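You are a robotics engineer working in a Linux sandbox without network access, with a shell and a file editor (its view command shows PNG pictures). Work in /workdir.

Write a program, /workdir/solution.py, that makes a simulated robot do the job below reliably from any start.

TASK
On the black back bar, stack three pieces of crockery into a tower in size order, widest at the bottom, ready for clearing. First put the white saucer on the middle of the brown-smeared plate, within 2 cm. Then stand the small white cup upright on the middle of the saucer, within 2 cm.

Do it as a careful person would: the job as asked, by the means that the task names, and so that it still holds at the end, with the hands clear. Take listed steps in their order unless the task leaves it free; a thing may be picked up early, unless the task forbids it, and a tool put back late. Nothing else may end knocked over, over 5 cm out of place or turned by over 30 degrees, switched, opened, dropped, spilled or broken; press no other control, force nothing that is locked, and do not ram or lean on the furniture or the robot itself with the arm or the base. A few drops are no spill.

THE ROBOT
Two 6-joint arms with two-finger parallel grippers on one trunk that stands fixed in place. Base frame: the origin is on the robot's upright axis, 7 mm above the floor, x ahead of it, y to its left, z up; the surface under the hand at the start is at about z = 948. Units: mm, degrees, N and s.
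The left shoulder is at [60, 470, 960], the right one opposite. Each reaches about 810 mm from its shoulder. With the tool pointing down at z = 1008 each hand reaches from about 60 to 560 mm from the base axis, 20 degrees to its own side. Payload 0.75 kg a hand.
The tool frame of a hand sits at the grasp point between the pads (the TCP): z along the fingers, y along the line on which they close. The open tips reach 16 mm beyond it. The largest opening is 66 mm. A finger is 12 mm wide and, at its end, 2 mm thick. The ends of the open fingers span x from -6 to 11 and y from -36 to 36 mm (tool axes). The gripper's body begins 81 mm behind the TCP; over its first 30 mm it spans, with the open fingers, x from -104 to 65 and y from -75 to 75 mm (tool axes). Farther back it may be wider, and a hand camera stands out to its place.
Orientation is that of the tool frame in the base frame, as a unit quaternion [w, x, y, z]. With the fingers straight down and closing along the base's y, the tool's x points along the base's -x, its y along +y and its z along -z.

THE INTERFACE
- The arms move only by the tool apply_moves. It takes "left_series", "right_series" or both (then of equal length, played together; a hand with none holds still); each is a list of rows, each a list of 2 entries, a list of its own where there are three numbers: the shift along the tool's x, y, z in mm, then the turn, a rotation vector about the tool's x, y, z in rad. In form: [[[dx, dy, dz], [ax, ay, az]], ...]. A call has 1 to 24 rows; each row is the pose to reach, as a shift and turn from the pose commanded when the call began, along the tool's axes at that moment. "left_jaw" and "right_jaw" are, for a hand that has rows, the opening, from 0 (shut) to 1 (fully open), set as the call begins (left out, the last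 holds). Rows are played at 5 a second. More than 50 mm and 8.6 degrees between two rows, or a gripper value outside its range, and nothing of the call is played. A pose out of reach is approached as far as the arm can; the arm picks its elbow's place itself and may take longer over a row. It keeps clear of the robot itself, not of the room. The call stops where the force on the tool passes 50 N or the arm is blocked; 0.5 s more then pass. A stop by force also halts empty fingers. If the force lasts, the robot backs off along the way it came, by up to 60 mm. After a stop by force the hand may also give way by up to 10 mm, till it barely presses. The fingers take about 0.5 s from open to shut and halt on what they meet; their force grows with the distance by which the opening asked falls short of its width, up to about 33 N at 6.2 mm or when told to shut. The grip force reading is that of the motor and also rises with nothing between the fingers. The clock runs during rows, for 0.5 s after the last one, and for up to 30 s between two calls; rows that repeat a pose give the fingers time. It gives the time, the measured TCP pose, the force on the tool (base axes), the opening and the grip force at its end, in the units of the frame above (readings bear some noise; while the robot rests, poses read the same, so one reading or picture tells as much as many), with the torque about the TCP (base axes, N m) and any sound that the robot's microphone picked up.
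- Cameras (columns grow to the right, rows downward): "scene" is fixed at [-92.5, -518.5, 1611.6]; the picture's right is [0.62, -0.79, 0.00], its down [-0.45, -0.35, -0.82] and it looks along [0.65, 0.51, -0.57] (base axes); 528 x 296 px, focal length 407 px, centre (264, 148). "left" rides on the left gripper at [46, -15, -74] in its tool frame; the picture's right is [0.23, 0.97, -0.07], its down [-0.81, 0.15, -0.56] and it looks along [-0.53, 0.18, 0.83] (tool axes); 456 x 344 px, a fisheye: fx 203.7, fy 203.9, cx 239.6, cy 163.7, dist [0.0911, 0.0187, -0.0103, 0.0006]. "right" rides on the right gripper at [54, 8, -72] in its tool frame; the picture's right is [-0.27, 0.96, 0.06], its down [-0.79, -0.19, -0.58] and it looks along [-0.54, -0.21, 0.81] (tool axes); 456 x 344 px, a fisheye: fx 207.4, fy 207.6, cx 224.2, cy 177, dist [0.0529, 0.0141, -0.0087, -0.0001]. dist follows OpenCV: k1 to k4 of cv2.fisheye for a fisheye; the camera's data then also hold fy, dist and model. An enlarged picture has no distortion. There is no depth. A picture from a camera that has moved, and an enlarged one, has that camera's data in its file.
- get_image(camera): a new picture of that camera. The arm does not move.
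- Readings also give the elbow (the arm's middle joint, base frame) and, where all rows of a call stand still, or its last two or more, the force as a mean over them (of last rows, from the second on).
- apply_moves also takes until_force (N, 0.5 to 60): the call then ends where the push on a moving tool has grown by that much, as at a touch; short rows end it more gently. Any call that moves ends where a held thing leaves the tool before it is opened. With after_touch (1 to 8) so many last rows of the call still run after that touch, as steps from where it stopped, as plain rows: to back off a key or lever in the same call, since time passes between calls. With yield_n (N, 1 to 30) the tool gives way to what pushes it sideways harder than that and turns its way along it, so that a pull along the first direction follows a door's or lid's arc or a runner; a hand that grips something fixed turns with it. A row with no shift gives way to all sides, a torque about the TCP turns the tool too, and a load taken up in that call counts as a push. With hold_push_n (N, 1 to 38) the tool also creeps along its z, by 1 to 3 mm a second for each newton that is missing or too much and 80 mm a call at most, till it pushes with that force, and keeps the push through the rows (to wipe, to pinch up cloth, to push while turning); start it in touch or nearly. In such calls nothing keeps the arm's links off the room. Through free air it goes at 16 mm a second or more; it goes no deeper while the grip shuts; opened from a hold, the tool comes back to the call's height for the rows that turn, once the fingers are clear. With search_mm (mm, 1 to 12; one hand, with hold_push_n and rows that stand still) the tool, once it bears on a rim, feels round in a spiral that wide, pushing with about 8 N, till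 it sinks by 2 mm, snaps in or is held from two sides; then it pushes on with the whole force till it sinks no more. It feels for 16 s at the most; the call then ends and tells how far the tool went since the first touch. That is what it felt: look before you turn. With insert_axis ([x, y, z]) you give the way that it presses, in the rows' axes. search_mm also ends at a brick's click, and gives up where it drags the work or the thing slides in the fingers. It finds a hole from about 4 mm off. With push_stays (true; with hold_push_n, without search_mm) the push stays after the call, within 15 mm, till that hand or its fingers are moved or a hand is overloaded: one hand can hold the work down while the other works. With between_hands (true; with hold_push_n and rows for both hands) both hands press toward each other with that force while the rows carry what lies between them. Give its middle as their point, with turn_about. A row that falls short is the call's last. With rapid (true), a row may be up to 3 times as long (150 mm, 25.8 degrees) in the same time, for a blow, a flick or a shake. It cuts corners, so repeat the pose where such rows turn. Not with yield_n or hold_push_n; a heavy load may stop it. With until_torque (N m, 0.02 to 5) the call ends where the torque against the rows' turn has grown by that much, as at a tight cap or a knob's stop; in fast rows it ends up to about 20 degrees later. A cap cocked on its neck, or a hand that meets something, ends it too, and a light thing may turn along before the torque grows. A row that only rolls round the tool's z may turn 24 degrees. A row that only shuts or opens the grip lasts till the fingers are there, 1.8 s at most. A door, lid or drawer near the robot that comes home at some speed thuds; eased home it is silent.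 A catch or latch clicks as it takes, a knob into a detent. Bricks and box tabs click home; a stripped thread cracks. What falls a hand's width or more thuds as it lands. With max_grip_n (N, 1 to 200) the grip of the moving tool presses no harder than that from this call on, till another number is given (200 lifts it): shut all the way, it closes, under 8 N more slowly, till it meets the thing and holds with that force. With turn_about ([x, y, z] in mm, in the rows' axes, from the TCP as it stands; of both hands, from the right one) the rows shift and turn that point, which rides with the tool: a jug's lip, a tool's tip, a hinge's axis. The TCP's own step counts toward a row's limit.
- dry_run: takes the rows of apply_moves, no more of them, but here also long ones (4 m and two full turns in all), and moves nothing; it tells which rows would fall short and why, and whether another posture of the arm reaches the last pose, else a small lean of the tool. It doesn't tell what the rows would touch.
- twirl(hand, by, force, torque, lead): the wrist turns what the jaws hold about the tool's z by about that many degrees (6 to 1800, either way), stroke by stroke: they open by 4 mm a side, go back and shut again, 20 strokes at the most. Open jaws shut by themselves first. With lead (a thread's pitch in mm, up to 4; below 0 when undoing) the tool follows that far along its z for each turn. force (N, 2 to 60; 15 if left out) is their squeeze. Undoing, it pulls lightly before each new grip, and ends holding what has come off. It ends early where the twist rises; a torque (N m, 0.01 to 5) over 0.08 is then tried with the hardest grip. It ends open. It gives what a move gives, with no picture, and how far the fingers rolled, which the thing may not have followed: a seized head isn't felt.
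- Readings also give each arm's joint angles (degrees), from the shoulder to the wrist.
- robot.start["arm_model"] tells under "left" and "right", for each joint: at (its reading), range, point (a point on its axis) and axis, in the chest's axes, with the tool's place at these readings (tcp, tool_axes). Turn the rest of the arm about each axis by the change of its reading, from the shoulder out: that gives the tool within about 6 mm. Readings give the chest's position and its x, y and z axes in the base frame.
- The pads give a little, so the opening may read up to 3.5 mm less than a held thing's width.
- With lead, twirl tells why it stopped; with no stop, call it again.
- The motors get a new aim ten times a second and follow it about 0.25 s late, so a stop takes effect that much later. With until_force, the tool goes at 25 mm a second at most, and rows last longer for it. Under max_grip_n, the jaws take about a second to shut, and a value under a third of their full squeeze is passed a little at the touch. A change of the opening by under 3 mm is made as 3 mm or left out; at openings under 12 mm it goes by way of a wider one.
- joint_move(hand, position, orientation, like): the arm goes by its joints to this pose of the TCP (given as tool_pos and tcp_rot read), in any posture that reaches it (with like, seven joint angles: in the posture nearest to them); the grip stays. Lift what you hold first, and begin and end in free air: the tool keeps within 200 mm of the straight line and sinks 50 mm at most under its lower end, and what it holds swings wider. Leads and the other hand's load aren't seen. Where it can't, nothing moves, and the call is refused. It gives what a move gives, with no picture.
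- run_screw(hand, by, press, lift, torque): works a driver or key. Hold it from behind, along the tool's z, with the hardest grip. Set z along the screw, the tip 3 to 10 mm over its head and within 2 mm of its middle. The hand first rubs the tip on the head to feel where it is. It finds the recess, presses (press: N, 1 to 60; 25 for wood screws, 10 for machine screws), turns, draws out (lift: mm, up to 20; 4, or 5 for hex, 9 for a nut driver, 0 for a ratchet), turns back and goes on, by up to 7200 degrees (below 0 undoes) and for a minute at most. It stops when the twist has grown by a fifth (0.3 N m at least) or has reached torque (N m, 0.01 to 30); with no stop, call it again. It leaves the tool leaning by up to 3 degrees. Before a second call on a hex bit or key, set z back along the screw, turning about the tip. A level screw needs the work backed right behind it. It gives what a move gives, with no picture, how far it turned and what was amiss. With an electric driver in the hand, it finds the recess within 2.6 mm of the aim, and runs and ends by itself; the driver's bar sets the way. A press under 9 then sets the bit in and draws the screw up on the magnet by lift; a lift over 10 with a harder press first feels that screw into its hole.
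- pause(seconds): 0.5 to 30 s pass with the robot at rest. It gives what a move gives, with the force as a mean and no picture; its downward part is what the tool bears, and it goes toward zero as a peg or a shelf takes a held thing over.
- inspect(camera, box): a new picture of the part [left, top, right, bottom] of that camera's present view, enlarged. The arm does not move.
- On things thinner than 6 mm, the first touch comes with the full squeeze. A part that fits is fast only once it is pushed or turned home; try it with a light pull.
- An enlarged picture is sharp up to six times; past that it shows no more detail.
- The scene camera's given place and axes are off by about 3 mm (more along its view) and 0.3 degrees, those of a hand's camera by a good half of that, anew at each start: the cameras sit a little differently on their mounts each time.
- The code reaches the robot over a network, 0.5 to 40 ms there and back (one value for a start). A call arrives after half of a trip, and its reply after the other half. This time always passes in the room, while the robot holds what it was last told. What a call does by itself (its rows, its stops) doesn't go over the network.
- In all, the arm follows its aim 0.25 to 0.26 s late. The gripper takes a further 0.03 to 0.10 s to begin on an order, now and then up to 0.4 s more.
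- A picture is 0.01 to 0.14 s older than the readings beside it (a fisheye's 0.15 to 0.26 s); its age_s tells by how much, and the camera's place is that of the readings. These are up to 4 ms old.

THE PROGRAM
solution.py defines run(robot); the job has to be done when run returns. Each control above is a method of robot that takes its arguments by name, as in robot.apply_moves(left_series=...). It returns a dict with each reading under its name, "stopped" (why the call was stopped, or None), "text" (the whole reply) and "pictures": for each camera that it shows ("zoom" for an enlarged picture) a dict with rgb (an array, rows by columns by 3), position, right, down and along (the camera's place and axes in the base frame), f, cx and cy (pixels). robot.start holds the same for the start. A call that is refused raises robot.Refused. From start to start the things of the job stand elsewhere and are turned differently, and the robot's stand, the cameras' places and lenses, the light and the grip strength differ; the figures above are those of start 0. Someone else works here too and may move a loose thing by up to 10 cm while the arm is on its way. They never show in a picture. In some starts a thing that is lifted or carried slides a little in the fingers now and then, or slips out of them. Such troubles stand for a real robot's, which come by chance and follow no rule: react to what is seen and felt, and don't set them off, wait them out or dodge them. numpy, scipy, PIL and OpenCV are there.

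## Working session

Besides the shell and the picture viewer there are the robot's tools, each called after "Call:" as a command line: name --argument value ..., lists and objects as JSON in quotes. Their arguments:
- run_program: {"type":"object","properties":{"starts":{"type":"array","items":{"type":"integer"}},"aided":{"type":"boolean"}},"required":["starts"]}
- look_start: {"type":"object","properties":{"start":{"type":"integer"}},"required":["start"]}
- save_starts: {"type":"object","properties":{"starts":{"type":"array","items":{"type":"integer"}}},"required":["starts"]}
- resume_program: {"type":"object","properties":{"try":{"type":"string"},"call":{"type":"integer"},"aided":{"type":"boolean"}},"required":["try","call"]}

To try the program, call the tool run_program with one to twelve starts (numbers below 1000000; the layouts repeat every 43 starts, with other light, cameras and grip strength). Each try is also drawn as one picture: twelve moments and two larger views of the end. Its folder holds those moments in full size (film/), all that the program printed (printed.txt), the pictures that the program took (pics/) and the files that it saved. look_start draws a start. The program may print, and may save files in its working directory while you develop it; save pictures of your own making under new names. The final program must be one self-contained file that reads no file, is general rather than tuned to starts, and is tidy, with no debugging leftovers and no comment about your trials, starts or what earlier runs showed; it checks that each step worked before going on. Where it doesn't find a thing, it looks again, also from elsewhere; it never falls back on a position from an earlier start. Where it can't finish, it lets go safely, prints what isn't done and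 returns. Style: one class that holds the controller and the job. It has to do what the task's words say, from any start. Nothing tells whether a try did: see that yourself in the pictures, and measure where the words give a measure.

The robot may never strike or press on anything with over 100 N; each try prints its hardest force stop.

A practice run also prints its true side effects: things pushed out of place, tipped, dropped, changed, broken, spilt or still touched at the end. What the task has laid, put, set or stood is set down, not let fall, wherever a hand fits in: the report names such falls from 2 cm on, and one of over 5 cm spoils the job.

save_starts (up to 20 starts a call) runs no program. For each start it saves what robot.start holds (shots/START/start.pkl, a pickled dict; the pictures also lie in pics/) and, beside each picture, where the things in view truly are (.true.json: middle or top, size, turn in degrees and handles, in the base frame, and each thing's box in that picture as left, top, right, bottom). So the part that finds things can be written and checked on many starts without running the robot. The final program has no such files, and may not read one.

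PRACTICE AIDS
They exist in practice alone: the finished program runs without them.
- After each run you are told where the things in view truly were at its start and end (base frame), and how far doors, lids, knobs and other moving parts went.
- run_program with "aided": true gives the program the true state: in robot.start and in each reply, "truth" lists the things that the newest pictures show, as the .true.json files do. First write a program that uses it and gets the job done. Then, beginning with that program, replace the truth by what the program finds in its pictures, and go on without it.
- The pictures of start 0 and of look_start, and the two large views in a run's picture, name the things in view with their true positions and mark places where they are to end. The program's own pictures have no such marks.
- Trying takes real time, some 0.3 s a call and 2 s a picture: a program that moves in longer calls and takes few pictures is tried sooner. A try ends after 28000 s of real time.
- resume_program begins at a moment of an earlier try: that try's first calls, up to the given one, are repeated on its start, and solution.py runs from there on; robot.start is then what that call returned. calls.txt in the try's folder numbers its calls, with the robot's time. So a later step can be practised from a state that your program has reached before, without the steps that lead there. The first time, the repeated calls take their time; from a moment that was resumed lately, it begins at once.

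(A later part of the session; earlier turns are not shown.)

```bash
cd /workdir && wc -l vis.py arm.py job.py dbg.py && cat vis.py
```

```text
  318 vis.py
  225 arm.py
  618 job.py
   65 dbg.py
 1226 total
import cv2
import numpy as np
from scipy import ndimage
from scipy.spatial.transform import Rotation

UP = np.array([0.0, 0.0, 1.0])
# Outer profiles (radius, height) of the set of crockery at scale 1; the scale is measured.
PROFILES = {
    "saucer": np.array([[34.0, 0.0], [60.0, 9.5], [60.0, 12.3]]),
    "plate": np.array([[50.0, 0.0], [84.8, 11.0], [84.8, 14.4]]),
    "cup": np.array([[18.6, 0.0], [25.8, 12.7], [30.2, 33.7], [31.0, 54.0]]),
}
WELL = 7.0  # the height of the flat middle of a dish
# How a piece rests off the middle of the one below it: (offset, height of its foot, outward lean in degrees).
RESTS = {
    "saucer": np.array([[16, 7, 0], [40, 10, -5], [60, 13, -10], [80, 13, -6], [95, 10, 14], [115, 7, 12], [145, 2, 4]], float),
    "cup": np.array([[10, 7, 0], [20, 8.5, -4], [35, 11, -10], [60, 12, -10]], float),
}
HANDLE = np.array([[37, 43], [43, 43], [46, 37], [49, 29], [46, 22], [42, 16], [35, 14]], float)


def unit(v):
    v = np.asarray(v, float)
    return v / np.linalg.norm(v, axis=-1, keepdims=True)


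def turn(rotvec):
    return Rotation.from_rotvec(rotvec).as_matrix()


def wrap(degrees):
    return (degrees + 180) % 360 - 180


def across(axis):
    """Two unit vectors at right angles to axis and to each other."""
    first = unit(np.cross([0.0, 1.0, 0.0] if abs(axis[1]) < 0.9 else [1.0, 0.0, 0.0], axis))
    return first, np.cross(axis, first)


def project(pic, points):
    """Pixels at which a picture shows points of the base frame."""
    d = np.asarray(points, float) - pic["position"]
    x, y, z = d @ pic["right"], d @ pic["down"], d @ pic["along"]
    if pic.get("model") == "fisheye":
        r = np.hypot(x, y) + 1e-9
        t = np.arctan2(r, z)
        gain = t * (1 + sum(k * np.minimum(t, 1.5) ** (2 * i + 2) for i, k in enumerate(pic["dist"]))) / r
    else:
        gain = 1 / np.maximum(z, 1e-6)
    return np.stack([pic["cx"] - 0.5 + pic["f"] * gain * x,
                     pic["cy"] - 0.5 + pic.get("fy", pic["f"]) * gain * y], -1)


def rays(pic, pixels):
    """Unit lines of sight, in the base frame, of a picture's pixels."""
    pixels = np.asarray(pixels, float)
    x = (pixels[..., 0] + 0.5 - pic["cx"]) / pic["f"]
    y = (pixels[..., 1] + 0.5 - pic["cy"]) / pic.get("fy", pic["f"])
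    z = np.ones_like(x)
    if pic.get("model") == "fisheye":
        r = np.hypot(x, y) + 1e-9
        t = r
        for _ in range(10):
            t = r / (1 + sum(k * np.minimum(t, 1.5) ** (2 * i + 2) for i, k in enumerate(pic["dist"])))
        x, y, z = x / r * np.sin(t), y / r * np.sin(t), np.cos(t)
    return unit(x[..., None] * pic["right"] + y[..., None] * pic["down"] + z[..., None] * pic["along"])


def sample(image, pixels):
    """Values of a one-channel image between its pixels; nan outside."""
    return ndimage.map_coordinates(image, [pixels[..., 1], pixels[..., 0]], order=1, cval=np.nan)


def hide(pic, bodies):
    """Mark the parts of a picture that convex bodies, given by their corners, cover."""
    mask = np.zeros(np.shape(pic["rgb"])[:2], np.uint8)
    for corners in bodies:
        ahead = corners[(corners - pic["position"]) @ pic["along"] > 2]
        if len(ahead) > 2:
            cv2.fillConvexPoly(mask, cv2.convexHull(np.clip(project(pic, ahead), -2e4, 2e4).astype(np.int32)), 1)
    return dict(pic, hidden=cv2.dilate(mask, np.ones((11, 11))).astype(np.float32) + pic.get("hidden", 0))


def in_sight(pic, pixels):
    return sample(pic.get("hidden", 0 * channel(pic, "red")), pixels) < 0.5


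def channel(pic, name):
    """'white' is high on clean china only, 'bright' on smeared china too."""
    if name not in pic:
        rgb = cv2.GaussianBlur(np.asarray(pic["rgb"], np.float32), (0, 0), 0.6)
        pic["white"], pic["bright"] = rgb.min(2), rgb.max(2)
        pic["red"], pic["green"], pic["blue"] = rgb[..., 0], rgb[..., 1], rgb[..., 2]
    return pic[name]


def circle(piece, radius, height, count=48):
    """Points on a ring about a piece's axis; radius and height are at scale 1."""
    a, b = across(piece["axis"])
    t = np.arange(count)[:, None] * 2 * np.pi / count
    return piece["foot"] + piece["scale"] * (height * piece["axis"] + radius * (np.cos(t) * a + np.sin(t) * b))


def surface(piece):
    return np.vstack([circle(piece, r, h, 72) for r, h in PROFILES[piece["kind"]]])


def ground(kind, points, scale):
    """The height of a dish's upper face, or of the bar beside it, under points given from the dish's foot."""
    (well, _), _, (radius, top) = PROFILES[kind] * scale
    return np.interp(np.linalg.norm(points[..., :2], axis=-1), [well, radius, radius + 3, radius + 4], [WELL * scale, top, top, 0])


def make_piece(kind, foot, scale, axis=UP):
    return {"kind": kind, "foot": np.array(foot, float), "scale": float(scale), "axis": unit(axis)}


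def moved(piece, shift, rotvec=(0, 0, 0), about=0.0):
    """A piece shifted, then turned about a point."""
    return dict(piece, foot=about + turn(rotvec) @ (piece["foot"] + shift - about), axis=turn(rotvec) @ piece["axis"])


def apart(first, second):
    """The level distance between two pieces' feet."""
    return np.linalg.norm((first["foot"] - second["foot"])[:2])


def fit_outline(pic, guess, slack, reach, any_ground=False, count=72):
    """Fit a piece's outline to the bright-to-dark edges of a picture.

    slack: how far (sideways mm, height mm, lean degrees, scale) the piece may be from the guess.
    reach: how far from the guessed outline edges are sought, in mm.
    any_ground: take every change of colour for an edge, as the piece is not seen against the black bar.
    """
    names = ["red", "green", "blue"] if any_ground else ["bright" if guess["kind"] == "plate" else "white"]
    eye = np.asarray(pic["position"], float)
    top = PROFILES[guess["kind"]][-1, 1]
    pivot = guess["foot"] + guess["axis"] * top * guess["scale"]
    view = unit(pivot - eye)
    plane = np.array(across(view))
    lean = np.array(across(guess["axis"]))
    sigma = np.array([slack[0], slack[0], slack[1], np.radians(slack[2]), np.radians(slack[2]), slack[3]])

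    def piece_at(x):
        x = x * sigma
        axis, scale = unit(guess["axis"] + x[3:5] @ lean), guess["scale"] + x[5]
        shift = x[:2] @ lean + x[2] * guess["axis"]
        return make_piece(guess["kind"], pivot + shift - axis * top * scale, scale, axis)

    def flat(x):
        d = surface(piece_at(x)) - eye
        return d @ plane.T / np.maximum(d @ view, 5.0)[:, None]

    def pixels(points):
        return project(pic, eye + 100 * (view + points @ plane))

    x = np.zeros(6)
    pixel = 1e-3 / max(np.sqrt(abs(np.linalg.det(pixels(1e-3 * np.eye(2)) - pixels(np.zeros(2))))), 1e-3)
    width = float(np.clip(reach / np.linalg.norm(pivot - eye) / pixel, 3.0, 80.0))
    widths = [width, width] + [w for w in width * 0.55 ** np.arange(1, 7) if w > 3] + [3.0, 3.0]
    for width in widths:
        hull = cv2.convexHull((flat(x) * 1e3).astype(np.float32))[:, 0].astype(float) / 1e3
        sides = np.roll(hull, -1, 0) - hull
        lengths = np.linalg.norm(sides, axis=1)
        ends = np.cumsum(lengths)
        at = (np.arange(count) + 0.5) / count * ends[-1]
        i = np.searchsorted(ends, at)
        points = hull[i] + sides[i] * (1 - (ends[i] - at) / lengths[i])[:, None]
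        normals = unit(sides[i][:, ::-1] * [1, -1])
        steps = np.arange(-np.ceil(width) - 2, np.ceil(width) + 2.1, 0.5)
        probes = pixels(points[:, None] + normals[:, None] * (steps * pixel)[:, None])
        lines = np.stack([sample(channel(pic, name), probes) for name in names], -1)
        drop = np.nan_to_num(lines[:, :-6] - lines[:, 6:] + lines[:, 2:-4] - lines[:, 4:-2]) / 1.5
        drop = np.sqrt((drop ** 2).mean(-1)) if any_ground else drop[..., 0]
        steps = steps[3:-3]
        j = np.argmax((drop * (1 - 0.5 * (steps / width) ** 2))[:, 1:-1], 1) + 1
        rows = np.arange(count)
        before, peak, after = drop[rows, j - 1], drop[rows, j], drop[rows, j + 1]
        offset = steps[j] + 0.25 * np.clip((after - before) / np.maximum(2 * peak - before - after, 1e-3), -2, 2)
        shown = in_sight(pic, pixels(points))
        strong = peak > (8.0 if any_ground else max(10.0, 0.2 * np.percentile(peak, 75)))
        strong &= shown & in_sight(pic, pixels(points + normals * offset[:, None] * pixel))
        edge = (points * normals).sum(1) + offset * pixel

        def misfit(x):
            return ((flat(x) @ normals.T).max(0) - edge) / pixel

        for tolerance in np.array([0.6, 0.3, 0.15]) * width:
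            r = misfit(x)
            slope = np.stack([(misfit(x + 0.01 * e) - r) / 0.01 for e in np.eye(6)], 1)
            weight = strong / (1 + (r / tolerance) ** 2) ** 2 / (0.5 * width) ** 2
            x = x - np.linalg.solve(slope.T * weight @ slope + np.eye(6), slope.T @ (weight * r) + x)
            x = np.clip(x, -5, 5)
    size = ends[-1] / pixel / (2 * np.pi)
    hits = strong & (abs(misfit(x)) < 0.5 + 0.012 * size)
    return dict(piece_at(x), support=hits.sum() / max(shown.sum(), 0.55 * count), size=size, strain=np.abs(x).max(), hits=hits,
                contrast=np.median(peak[hits]) if hits.any() else 0.0, outline=pixels(points), res=misfit(x))


def best_fit(pic, guesses, slack, allowed=lambda piece: True):
    """The best outline against any ground that one of the guesses leads to; earlier ones are preferred."""
    best = dict(guesses[0], support=0.0)
    for guess in guesses:
        seen = fit_outline(pic, fit_outline(pic, guess, slack, 4, True), slack, 2, True)
        if seen["support"] > best["support"] + 0.05 and allowed(seen):
            best = seen
        if best["support"] > 0.85:
            break
    return best


def ring_centres(pic, height, radius, near, within, count):
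    """Likely centres of a bright level ring at a height, best first, as (votes, x, y)."""
    if "edges" not in pic:
        grey = channel(pic, "red")
        rows, columns = np.nonzero(cv2.Canny(grey.astype(np.uint8), 60, 120, L2gradient=True))
        uphill = unit(np.stack([ndimage.gaussian_filter(grey, 1.0, order=order)[rows, columns] + 1e-6
                                for order in ((0, 1), (1, 0))], 1))
        at = np.stack([columns, rows], 1)
        pic["edges"] = rays(pic, [at, at + uphill[:, ::-1] * [1, -1], at + uphill])[:, in_sight(pic, at)]
    sight = pic["edges"][:, (pic["edges"][..., 2] < -0.1).all(0)]
    point, along, inward = pic["position"][:2] + sight[..., :2] * (height - pic["position"][2]) / sight[..., 2:]
    length = np.linalg.norm(along - point, axis=1)
    normal = (along - point)[:, ::-1] * [1, -1] / length[:, None]
    votes = point + radius * normal * np.sign((normal * (inward - point)).sum(1))[:, None]
    bins = [near[i] + np.arange(-within, within + 4.0, 4.0) for i in (0, 1)]
    tally = np.histogram2d(votes[:, 0], votes[:, 1], bins, weights=np.minimum(length / radius, 0.2))[0]
    tally = ndimage.gaussian_filter(tally, 0.6 + radius / 80)
    i, j = np.nonzero((tally == ndimage.maximum_filter(tally, 9)) & (tally > 0.012))
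    return sorted(zip(tally[i, j], bins[0][i] + 2, bins[1][j] + 2), reverse=True)[:count]


def smear(pic, piece):
    """How brown the china inside an outline is; infinite where it is no china or holds food."""
    radius, top = PROFILES[piece["kind"]][-1]
    at = project(pic, [circle(piece, radius * part, top - 5 * (1 - part), 36) for part in np.linspace(0.05, 0.88, 18)])
    rgb = 1 + np.nan_to_num(np.stack([sample(channel(pic, name), at) for name in ("red", "green", "blue")], -1))
    shown = in_sight(pic, at)
    if shown.mean() < 0.1:
        return np.inf
    lit = shown & (rgb[..., 0] >= 0.5 * np.percentile(rgb[shown, 0], 90))
    white = rgb[shown & (rgb.min(-1) >= np.percentile(rgb[shown].min(-1), 88))].mean(0)
    red, green, blue = np.moveaxis(rgb / white, -1, 0)
    warmth = (red - blue) / red
    food = ((warmth > 0.5) & lit & (red > 0.7))[:9].mean() > 0.06
    green_band = np.percentile((green - red) * lit, 60, axis=1)[12:].max() > 0.05
    if white.mean() < 90 or np.ptp(white) > 0.3 * white.max() or food or green_band:
        return np.inf
    return np.percentile(warmth[lit], 88)


def looks_right(pic, piece):
    return smear(pic, piece) < {"saucer": 0.07, "cup": 0.2, "plate": 0.5}[piece["kind"]]


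def search(pic, kind, level, scale, near, within, slack, count=6, axis=UP):
    """Outlines of a kind that stand at a level near a place, best first."""
    radius, top = PROFILES[kind][-1] * scale
    found = [fit_outline(pic, make_piece(kind, [x, y, level], scale, axis), slack, 0.25 * radius + 3)
             for _, x, y in ring_centres(pic, level + top, radius, near, within, count)]
    distinct = []
    for piece in sorted(found, key=lambda piece: -piece["support"]):
        if piece["support"] > 0.45 and all(apart(piece, other) > radius for other in distinct):
            distinct.append(piece)
    return distinct


def find_rim(pic, kind, base, within):
    """Where a piece's rim shows best if the piece rests on or against another one, china on china."""
    a, b = across(base["axis"])
    radius, top = PROFILES[kind][-1]
    image = channel(pic, "white")
    t = np.arange(40)[:, None] * 2 * np.pi / 40
    spokes = np.cos(t) * a + np.sin(t) * b
    centre = np.zeros(2)
    coarse = 1.25 if kind == "cup" else 3.0
    for extent, step in ((within, coarse), (coarse, coarse / 4)):
        line = np.arange(-extent, extent + step / 2, step)
        shifts = centre + np.stack(np.meshgrid(line, line), -1).reshape(-1, 2)
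        offset = np.linalg.norm(shifts, axis=1, keepdims=True) + 1e-6
        rise, lean = (np.interp(offset, RESTS[kind][:, 0], RESTS[kind][:, i]) for i in (1, 2))
        feet = base["foot"] + base["scale"] * (shifts @ [a, b] + rise * base["axis"])
        axes = unit(base["axis"] + np.tan(np.radians(lean)) * (shifts @ [a, b]) / offset)
        out = unit(spokes - (axes @ spokes.T / (axes @ base["axis"])[:, None])[..., None] * base["axis"])

        def ring(extra):
            return sample(image, project(pic, (feet + base["scale"] * top * axes)[:, None] + base["scale"] * (radius + extra) * out))

        if kind == "cup":
            lip = ring(-1.5)
            contrast = np.minimum(lip - ring(-5.0), 2 * (lip - ring(2.0)) + 0.04 * lip) / (lip + 20) / 0.08
        else:
            inside = ring(-1.0 - 0.7 * step)
            contrast = (inside - ring(1.5 + 0.7 * step)) / (inside + 60) / 0.08
        scores = np.clip(np.nan_to_num(contrast), -1, 1).mean(1)
        best = np.argmax(scores)
        centre = shifts[best]
    return dict(make_piece(kind, feet[best], base["scale"], axes[best]), support=scores[best])


def handle_bearing(pic, cup):
    """The direction (degrees) in which a cup's handle stands out; None where its body hides it."""
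    image = channel(pic, "white")
    body = cv2.convexHull(project(pic, np.vstack([circle(cup, r + 3, h) for r, h in PROFILES["cup"] * [1, 1.05]]))
                          .astype(np.float32))
    china = np.nanmedian(sample(image, project(pic, circle(cup, 20, 40))))
    loops = project(pic, [circle(cup, r, h, 72) for r, h in HANDLE])
    beside = np.array([[cv2.pointPolygonTest(body, (float(u), float(v)), False) < 0 for u, v in ring] for ring in loops])
    values = sample(image, loops)
    beside &= np.isfinite(values)
    if not beside.any():
        return None
    ground = np.median(values[beside])
    score = np.where(beside, np.clip(4 * (values - ground) / max(china - ground, 20) - 1.6, -1, 1), 0).mean(0)
    best = np.argmax(ndimage.gaussian_filter1d(score, 0.7, mode="wrap"))
    out = circle(cup, 1, 0, 72)[best] - cup["foot"]
    return np.degrees(np.arctan2(out[1], out[0])) if score[best] > 0.15 else None
```

```bash
cd /workdir && cat arm.py && cat dbg.py && cat ed.py
```

```text
HANDS = ("left", "right")
FULL_OPENING = 66.0
TIP = 16.0
BAR_HEIGHT = 938.0  # above the floor, at scale 1; only a first guess
FLOOR = -7.0
SEAT = {"saucer": 7.0, "cup": 14.0}  # how high a stacked piece's foot is above the bar, at scale 1
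LONGEST_SPAN = 600.0  # shoulder to wrist
NEAREST_WRIST = 165.0  # from the waist's axis
SCOOP_TILT, CARRY_TILT = 51.0, 65.0
SCOOP_OPENING, RELEASE_OPENING = 22.0, 44.0
CUP_GRIP = 39.0  # above the cup's foot, at scale 1
CARRY_GAP = {"saucer": 38.0, "cup": 47.0}  # over the bar: a load that slides in the fingers still clears the plate
STANDOFF = {"saucer": 0.0, "cup": 70.0}  # short of the plate, where the hand's camera sees it past the load
SWINGS = (0, 22, -22, 40, -40, 60, -60)
ROUNDS = 12
# Corners of a shut finger, in tool axes.
FINGER = np.array([[x, y, z] for z, half, thick in ((17, 6, 3), (-38, 20, 27), (-62, 22, 35))
                   for x in (-half, half) for y in (-1, thick)], float)
# Balls of 12 mm radius that outline the hand, in tool axes.
HAND_OUTLINE = np.array([[x, y, z] for x in (-20, 15) for y in (-63, -30, 0, 30, 63) for z in (-93, -105)]
                        + [[0, y, z] for y, z in ((-40, -30), (40, -30), (-55, -60), (55, -60))]
                        + [[x, y, z] for x, z in ((53, -78), (-60, -95), (-92, -93), (-92, -130)) for y in (-15, 15)],
                        float)
# How far a piece may be from where it is expected: sideways mm, height mm, lean degrees, scale.
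SCENE_SLACK = (12, 1, 0.5, 0.015)
HAND_SLACK = (15, 12, 4, 1e-4)
CARRY_SLACK = (14, 5, 2, 1e-4)
CLOSE_SLACK = (4, 2, 1.5, 1e-4)
STILL_SLACK = (0.7, 0.7, 0.5, 1e-4)
HELD_SLACK = {"saucer": (5, 2, 3, 1e-4), "cup": (8, 5, 10, 1e-4)}


class Setback(Exception):
    """A step did not work out, so the robot has to look at the bar again."""


class CrockeryStacker:
    def __init__(self, robot):
        self.robot = robot
        self.now = robot.start
        self.shoulder, self.command, self.target, self.bent = {}, {}, {}, {}
        for hand in HANDS:
            model = robot.start["arm_model"][hand]
            joints = np.array([model["point"][i] for i in (1, 3, 5)] + [model["tcp"]], float)
            self.shoulder[hand] = joints[0] + robot.start["chest position"]
            self.links = np.linalg.norm(np.diff(joints, axis=0), axis=1)
        self.way = {hand: np.zeros(4, int) for hand in HANDS}
        self.trim = {hand: np.zeros((2, 4)) for hand in HANDS}
        self.skew = {hand: np.eye(3) for hand in HANDS}
        self.eye = np.array(robot.start["pictures"]["scene"]["position"], float)
        self.level = self.scale = self.handle = None
        self.gauged = False
        self.where, self.tower = {}, {}
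        self.stood, self.failures = [], []
        self.load = self.attempt = None
        self.tip_error = 0.0

    # ---- arm model

    def reading(self, hand):
        """The TCP's position and axes as last read."""
        w, x, y, z = self.now[hand + "_tcp_rot"]
        return np.array(self.now[hand + "_tool_pos"], float), Rotation.from_quat([x, y, z, w]).as_matrix()

    def tool(self, hand):
        """The reading, with the axes set right by what the hand's camera has shown."""
        position, axes = self.reading(hand)
        return position, axes @ self.skew[hand]

    def axes(self, hand, pose):
        """Tool axes of a pose (x, y, z, tilt away from the shoulder, roll, swing out of the arm's plane)."""
        d = pose[:3] - self.shoulder[hand]
        heading = np.degrees(np.arctan2(d[1], d[0])) + pose[5]
        return Rotation.from_euler("ZYZ", [heading, 180 - pose[3], pose[4]], degrees=True).as_matrix()

    def posture(self, hand, position, axes):
        """Waist, shoulder, elbow and wrist angles (degrees, upward positive) and the joints' places."""
        upper, fore, last = self.links
        shoulder, wrist = self.shoulder[hand], position - last * axes[:, 2]
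        d = wrist - shoulder
        out, span = unit(d * [1, 1, 0]), min(np.linalg.norm(d), upper + fore - 0.1)
        rise = np.arctan2(d[2], d @ out)
        first = rise + np.arccos((upper ** 2 + span ** 2 - fore ** 2) / (2 * upper * span))
        second = rise - np.arccos((fore ** 2 + span ** 2 - upper ** 2) / (2 * fore * span))
        third = np.arctan2(axes[2, 2], axes[:, 2] @ out)
        elbow = shoulder + upper * (np.cos(first) * out + np.sin(first) * UP)
        angles = np.degrees([np.arctan2(d[1], d[0]), first, second - first, third - second])
        return angles, [shoulder, shoulder, elbow, wrist], np.cross(out, UP)

    def lead(self, hand, position, axes):
        """The command that brings the soft joints to a pose, each from the side it comes from."""
        _, pivots, hinge = self.posture(hand, position, axes)
        load = np.linalg.norm((position - self.shoulder[hand])[:2]) / 500
        band = np.array([[-0.15, -0.1 * load, -0.2, -0.15], [0.15, 2.0 * load, 0.65, 0.4]]) + self.trim[hand]
        extra = np.radians(band[self.way[hand], range(4)])
        for j in (3, 2, 1, 0):
            bend = turn((hinge if j else UP) * extra[j])
            position, axes = pivots[j] + bend @ (position - pivots[j]), bend @ axes
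        return position, axes

    def aim(self, hand, point, up, tool_point, tool_up, swing):
        """The pose that lays a point and a direction of the tool on a point and a direction of the room."""
        pose = np.r_[point, 0.0, 0.0, swing]
        for _ in range(5):
            pose[3:5] = 90.0, 0.0
            pose[3] = np.degrees(np.arccos(-tool_up[2]) - np.arctan2(up @ self.axes(hand, pose)[:, 2], up[2]))
            seen = up @ self.axes(hand, pose)
            pose[4] = np.degrees(np.angle(complex(*seen[:2]) / complex(*tool_up[:2])))
            pose[:3] = point - self.axes(hand, pose) @ tool_point
        return pose

    def stretch(self, hand, pose):
        """How far the wrist is from the shoulder, and from the waist's axis."""
        d = pose[:3] - self.links[2] * self.axes(hand, pose)[:, 2] - self.shoulder[hand]
        return np.linalg.norm(d), np.linalg.norm(d[:2])

    def drawn_in(self, hand, pose):
        """The pose, drawn toward the shoulder as far as the arm's length demands."""
        pose = np.array(pose, float)
        back = unit((self.shoulder[hand] - pose[:3]) * [1, 1, 0])
        for _ in range(8):
            pose[:3] += back * max(0.0, self.stretch(hand, pose)[0] - LONGEST_SPAN)
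        return pose

    def feasible(self, hand, pose):
        span, radius = self.stretch(hand, pose)
        if span > LONGEST_SPAN + 0.5 or radius < NEAREST_WRIST:
            return False
        if pose[5] == 0:
            return True
        axes = self.axes(hand, pose)
        _, pivots, hinge = self.posture(hand, pose[:3], axes)
        forearm = unit(pivots[3] - pivots[2])
        straight = np.array([np.cross(forearm, hinge), -hinge, forearm])
        twist, bend, roll = Rotation.from_matrix(straight @ axes).as_euler("ZYZ", degrees=True)
        roll = wrap(twist + roll - pose[4]) + pose[4] - twist
        return abs(twist) < 160 and 12 < bend < 115 and abs(roll) < 160

    def clearance(self, hand, pose, pieces):
        """The least gap between the hand at a pose and any of the pieces."""
        points = pose[:3] + HAND_OUTLINE @ self.axes(hand, pose).T
        gaps = [100.0]
        for piece in pieces:
            radius, top = PROFILES[piece["kind"]][-1] * self.scale
            d = points - piece["foot"]
            radius += 15 * (piece["kind"] == "cup")
            gaps.append(np.maximum(np.linalg.norm(d[:, :2], axis=1) - radius, d[:, 2] - top).min() - 12)
        return min(gaps)

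    # ---- motion

    def play(self, hand, goals, opening=None, **options):
        """Send commanded poses as rows; False if the robot stopped early."""
        path = [self.command[hand]]
        for position, axes in goals:
            start, start_axes = path[-1]
            twist = Rotation.from_matrix(start_axes.T @ axes).as_rotvec()
            parts = int(max(np.linalg.norm(position - start) / 45, np.linalg.norm(twist) / np.radians(7.0))) + 1
            path += [(start + (position - start) * i / parts, start_axes @ turn(twist * i / parts))
                     for i in range(1, parts + 1)]
        if opening is not None:
            options[hand + "_jaw"] = float(np.clip(opening / FULL_OPENING, 0, 1))
        for first in range(1, len(path), 20):
            start, start_axes = self.command[hand]
            chunk = path[first:first + 20]
            options[hand + "_series"] = [[((position - start) @ start_axes).tolist(),
                                          Rotation.from_matrix(start_axes.T @ axes).as_rotvec().tolist()]
                                         for position, axes in chunk]
            self.now = self.robot.apply_moves(**options)
            if self.now["stopped"] or "commanded pose is now" in self.now["text"]:
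                self.command[hand] = self.reading(hand)
                return False
            self.command[hand] = chunk[-1]
        return True

    def move(self, hand, pose, step=25.0, opening=None, free=True, arc=False, **options):
        """Move in a line to a pose, step mm a row; in free air, learn how far the joints lag."""
        start, pose = self.target[hand], self.drawn_in(hand, pose)
        ends = [complex(*(end[:2] - self.shoulder[hand][:2])) for end in (start, pose)]
        count = int(max(np.linalg.norm(pose[:3] - start[:3]) / step, np.abs(pose[3:] - start[3:]).max() * 5 / step)) + 1
        begin = self.posture(hand, *self.tool(hand))[0]
        angles = begin if free else self.bent[hand]
        poses, goals = [], []
        for i in range(1, count + 1):
            between = start + (pose - start) * i / count
            if arc:
                place = ends[0] * (ends[1] / ends[0]) ** (i / count)
                between[:2] = self.shoulder[hand][:2] + [place.real, place.imag]
            poses.append(self.drawn_in(hand, between))
            position, axes = poses[-1][:3], self.axes(hand, poses[-1])
            wanted = self.posture(hand, position, axes)[0]
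            moving = abs(wanted - angles) > 0.12
            self.way[hand] = np.where(moving, wanted > angles, self.way[hand])
            angles = self.bent[hand] = np.where(moving, wanted, angles)
            goals.append(self.lead(hand, position, axes @ self.skew[hand].T))
        done = self.play(hand, goals + goals[-1:] * (2 if free else 1), opening, **options)
        position, axes = self.tool(hand)
        if not done:
            pose = min(poses, key=lambda other: np.linalg.norm(self.axes(hand, other) - axes))
            pose[:3] = position
        elif free:
            error = np.clip(wanted - self.posture(hand, position, axes)[0], -1, 1) * (abs(wanted - begin) > 0.12)
            self.trim[hand][self.way[hand], range(4)] += 0.5 * error
            self.trim[hand] = np.clip(self.trim[hand], -1.2, 1.2)
        self.target[hand] = pose
        return done

    def jaws(self, hand, opening, rows=3, **options):
        return self.play(hand, [self.command[hand]] * rows, opening, **options)

    def take_command(self, hand):
        """Point a hand straight down where it is, by the joints, so that its commanded pose is known."""
        position, axes = self.reading(hand)
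        pose = np.r_[position + 4 * UP, 0.0, 0.0, 0.0]
        pose[4] = np.degrees(Rotation.from_matrix(self.axes(hand, pose).T @ axes).as_rotvec()[2])
        self.target[hand] = pose
        x, y, z, w = Rotation.from_matrix(self.axes(hand, pose)).as_quat()
        try:
            self.now = self.robot.joint_move(hand=hand, position=pose[:3].tolist(), orientation=[w, x, y, z],
                                             like=self.now[hand + "_joint angles"])
            self.command[hand] = pose[:3].copy(), self.axes(hand, pose)
        except self.robot.Refused:
            self.command[hand] = position, axes


import json as _json
class _Spy:
    def __init__(s,r):
        s.r=r; s.start=r.start; s.Refused=r.Refused; s.T={}; s.log=open('log.txt','w'); s.n=0; s.pics=[]; s.note(r.start)
    def w(s,*a): print(s.n,*a,file=s.log,flush=True)
    def note(s,o):
        for t in o.get('truth') or []:
            if 'centre' in t and t['name'] in ('saucer','used plate','espresso cup'):
                v=(t['centre'],t['tilt'],t['yaw'])
                if s.T.get(t['name'],{}).get('v')!=v: s.w('   TRUE',t['name'],*v)
                s.T[t['name']]=dict(t,v=v)
    def __getattr__(s,name):
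        def f(**k):
            o=getattr(s.r,name)(**k); s.n+=1; s.note(o)
            if name=='apply_moves' and (o['stopped'] or not o['text'].startswith('time')): s.w('TEXT',o['text'].split('time:')[0][:400],o['stopped'])
            for c,p in o.get('pictures',{}).items():
                s.pics.append(dict(n=s.n,cam=k.get('camera'),zoom=c=='zoom',pic=dict(p),T=dict(s.T),stack=[x.name for x in __import__('traceback').extract_stack()[4:-1]]))
            return o
        return f
_LAST={}
def _wrap(f,key):
    def g(*a,**k):
        r=f(*a,**k); _LAST[key]=round(float(r['support']),2); return r
    return g
fit_outline=_wrap(fit_outline,'sup'); best_fit=_wrap(best_fit,'best')
class _D(CrockeryStacker):
    def move(s,h,pose,*a,**k):
        d=super().move(h,pose,*a,**k); p,R=s.tool(h); o=s.now
        s.robot.w(' mv',h[0],pose.round(0),'e',(p-pose[:3]).round(1),'q',np.round(o[h+'_joint angles'][4:]),'F',np.round(o[h+'_wrist_force']),'w',o[h+'_grip_width']); return d
    def jaws(s,h,*a,**k):
        d=super().jaws(h,*a,**k); s.robot.w(' jaws',a[0],s.now[h+'_grip_width']); return d
    def plan(s,*a,**k):
        r=super().plan(*a,**k); s.robot.w('PLAN',a[0]['kind'],r and {k:v for k,v in r.items() if k!='hold'}); return r
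    def survey(s):
        super().survey(); s.robot.w('SURVEY level',round(s.level or 0,1),'scale',round(s.scale or 0,3),'handle',s.handle and round(s.handle),{k:v['foot'].round().tolist() for k,v in s.where.items()},{k:v.round().tolist() for k,v in s.tower.items()})
    def track(s,h,piece,*a,**k):
        try: r=super().track(h,piece,*a,**k)
        finally: s.robot.pics[-1].update(guess={x:piece[x] for x in ('kind','foot','axis','scale')},args=a)
        s.robot.w('track',r['kind'],r['foot'].round(1),'skew',np.degrees(Rotation.from_matrix(s.skew[h]).as_rotvec()).round(1),'sup',_LAST.get('sup')); return r
    def picture(s,c,*a,**k):
        r=super().picture(c,*a,**k); s.robot.pics[-1].update(scale=s.scale,level=s.level,hold=s.load and s.load['hold'])
        if c!='scene': s.robot.pics[-1].update(tool=s.tool(c),width=s.now[c+'_grip_width'])
        return r
    def check_hold(s):
        d=super().check_hold(); r=s.load['hold']
        s.robot.w('hold',r['foot'].round(1),r['axis'].round(2),_LAST.get('best'),'SLID' if d else ''); return d
    def look_closely(s,h,piece):
        try: r=super().look_closely(h,piece)
        finally: s.robot.pics[-1].update(guess={x:piece[x] for x in ('kind','foot','axis','scale')}); s.robot.w('closely sup',_LAST.get('best'))
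        s.robot.w('track close',r['kind'],r['foot'].round(1),np.degrees(r['axis'][:2]).round(1)); return r
    def touch_down(s,*a,**k):
        r=super().touch_down(*a,**k); s.robot.w('touch',round(r,1)); return r
def run(robot):
    np.set_printoptions(suppress=True,linewidth=200,legacy='1.25')
    spy=_Spy(robot)
    import builtins,pickle
    def pr(*a,**k):
        builtins.print(*a,**k)
        if 'file' not in k: spy.w('PRINT',*a)
    _D.run.__globals__['print']=pr
    try: _HOOK(spy).run()
    finally: pickle.dump(spy.pics,open('pics.pkl','wb'))
_HOOK=_D
import re
def sub(s,a,b):
    assert s.count(a)>=1,a
    return s.replace(a,b)
def method(s,name,new):
    m=re.search(r'    def '+name+r'\(.*?(?=\n    (def |@|# ----)|\n\ndef run)',s,re.S); assert m,name
    return s[:m.start()]+new.strip('\n')+('\n' if new.strip() else '')+s[m.end()+(0 if new.strip() else 1):]
```

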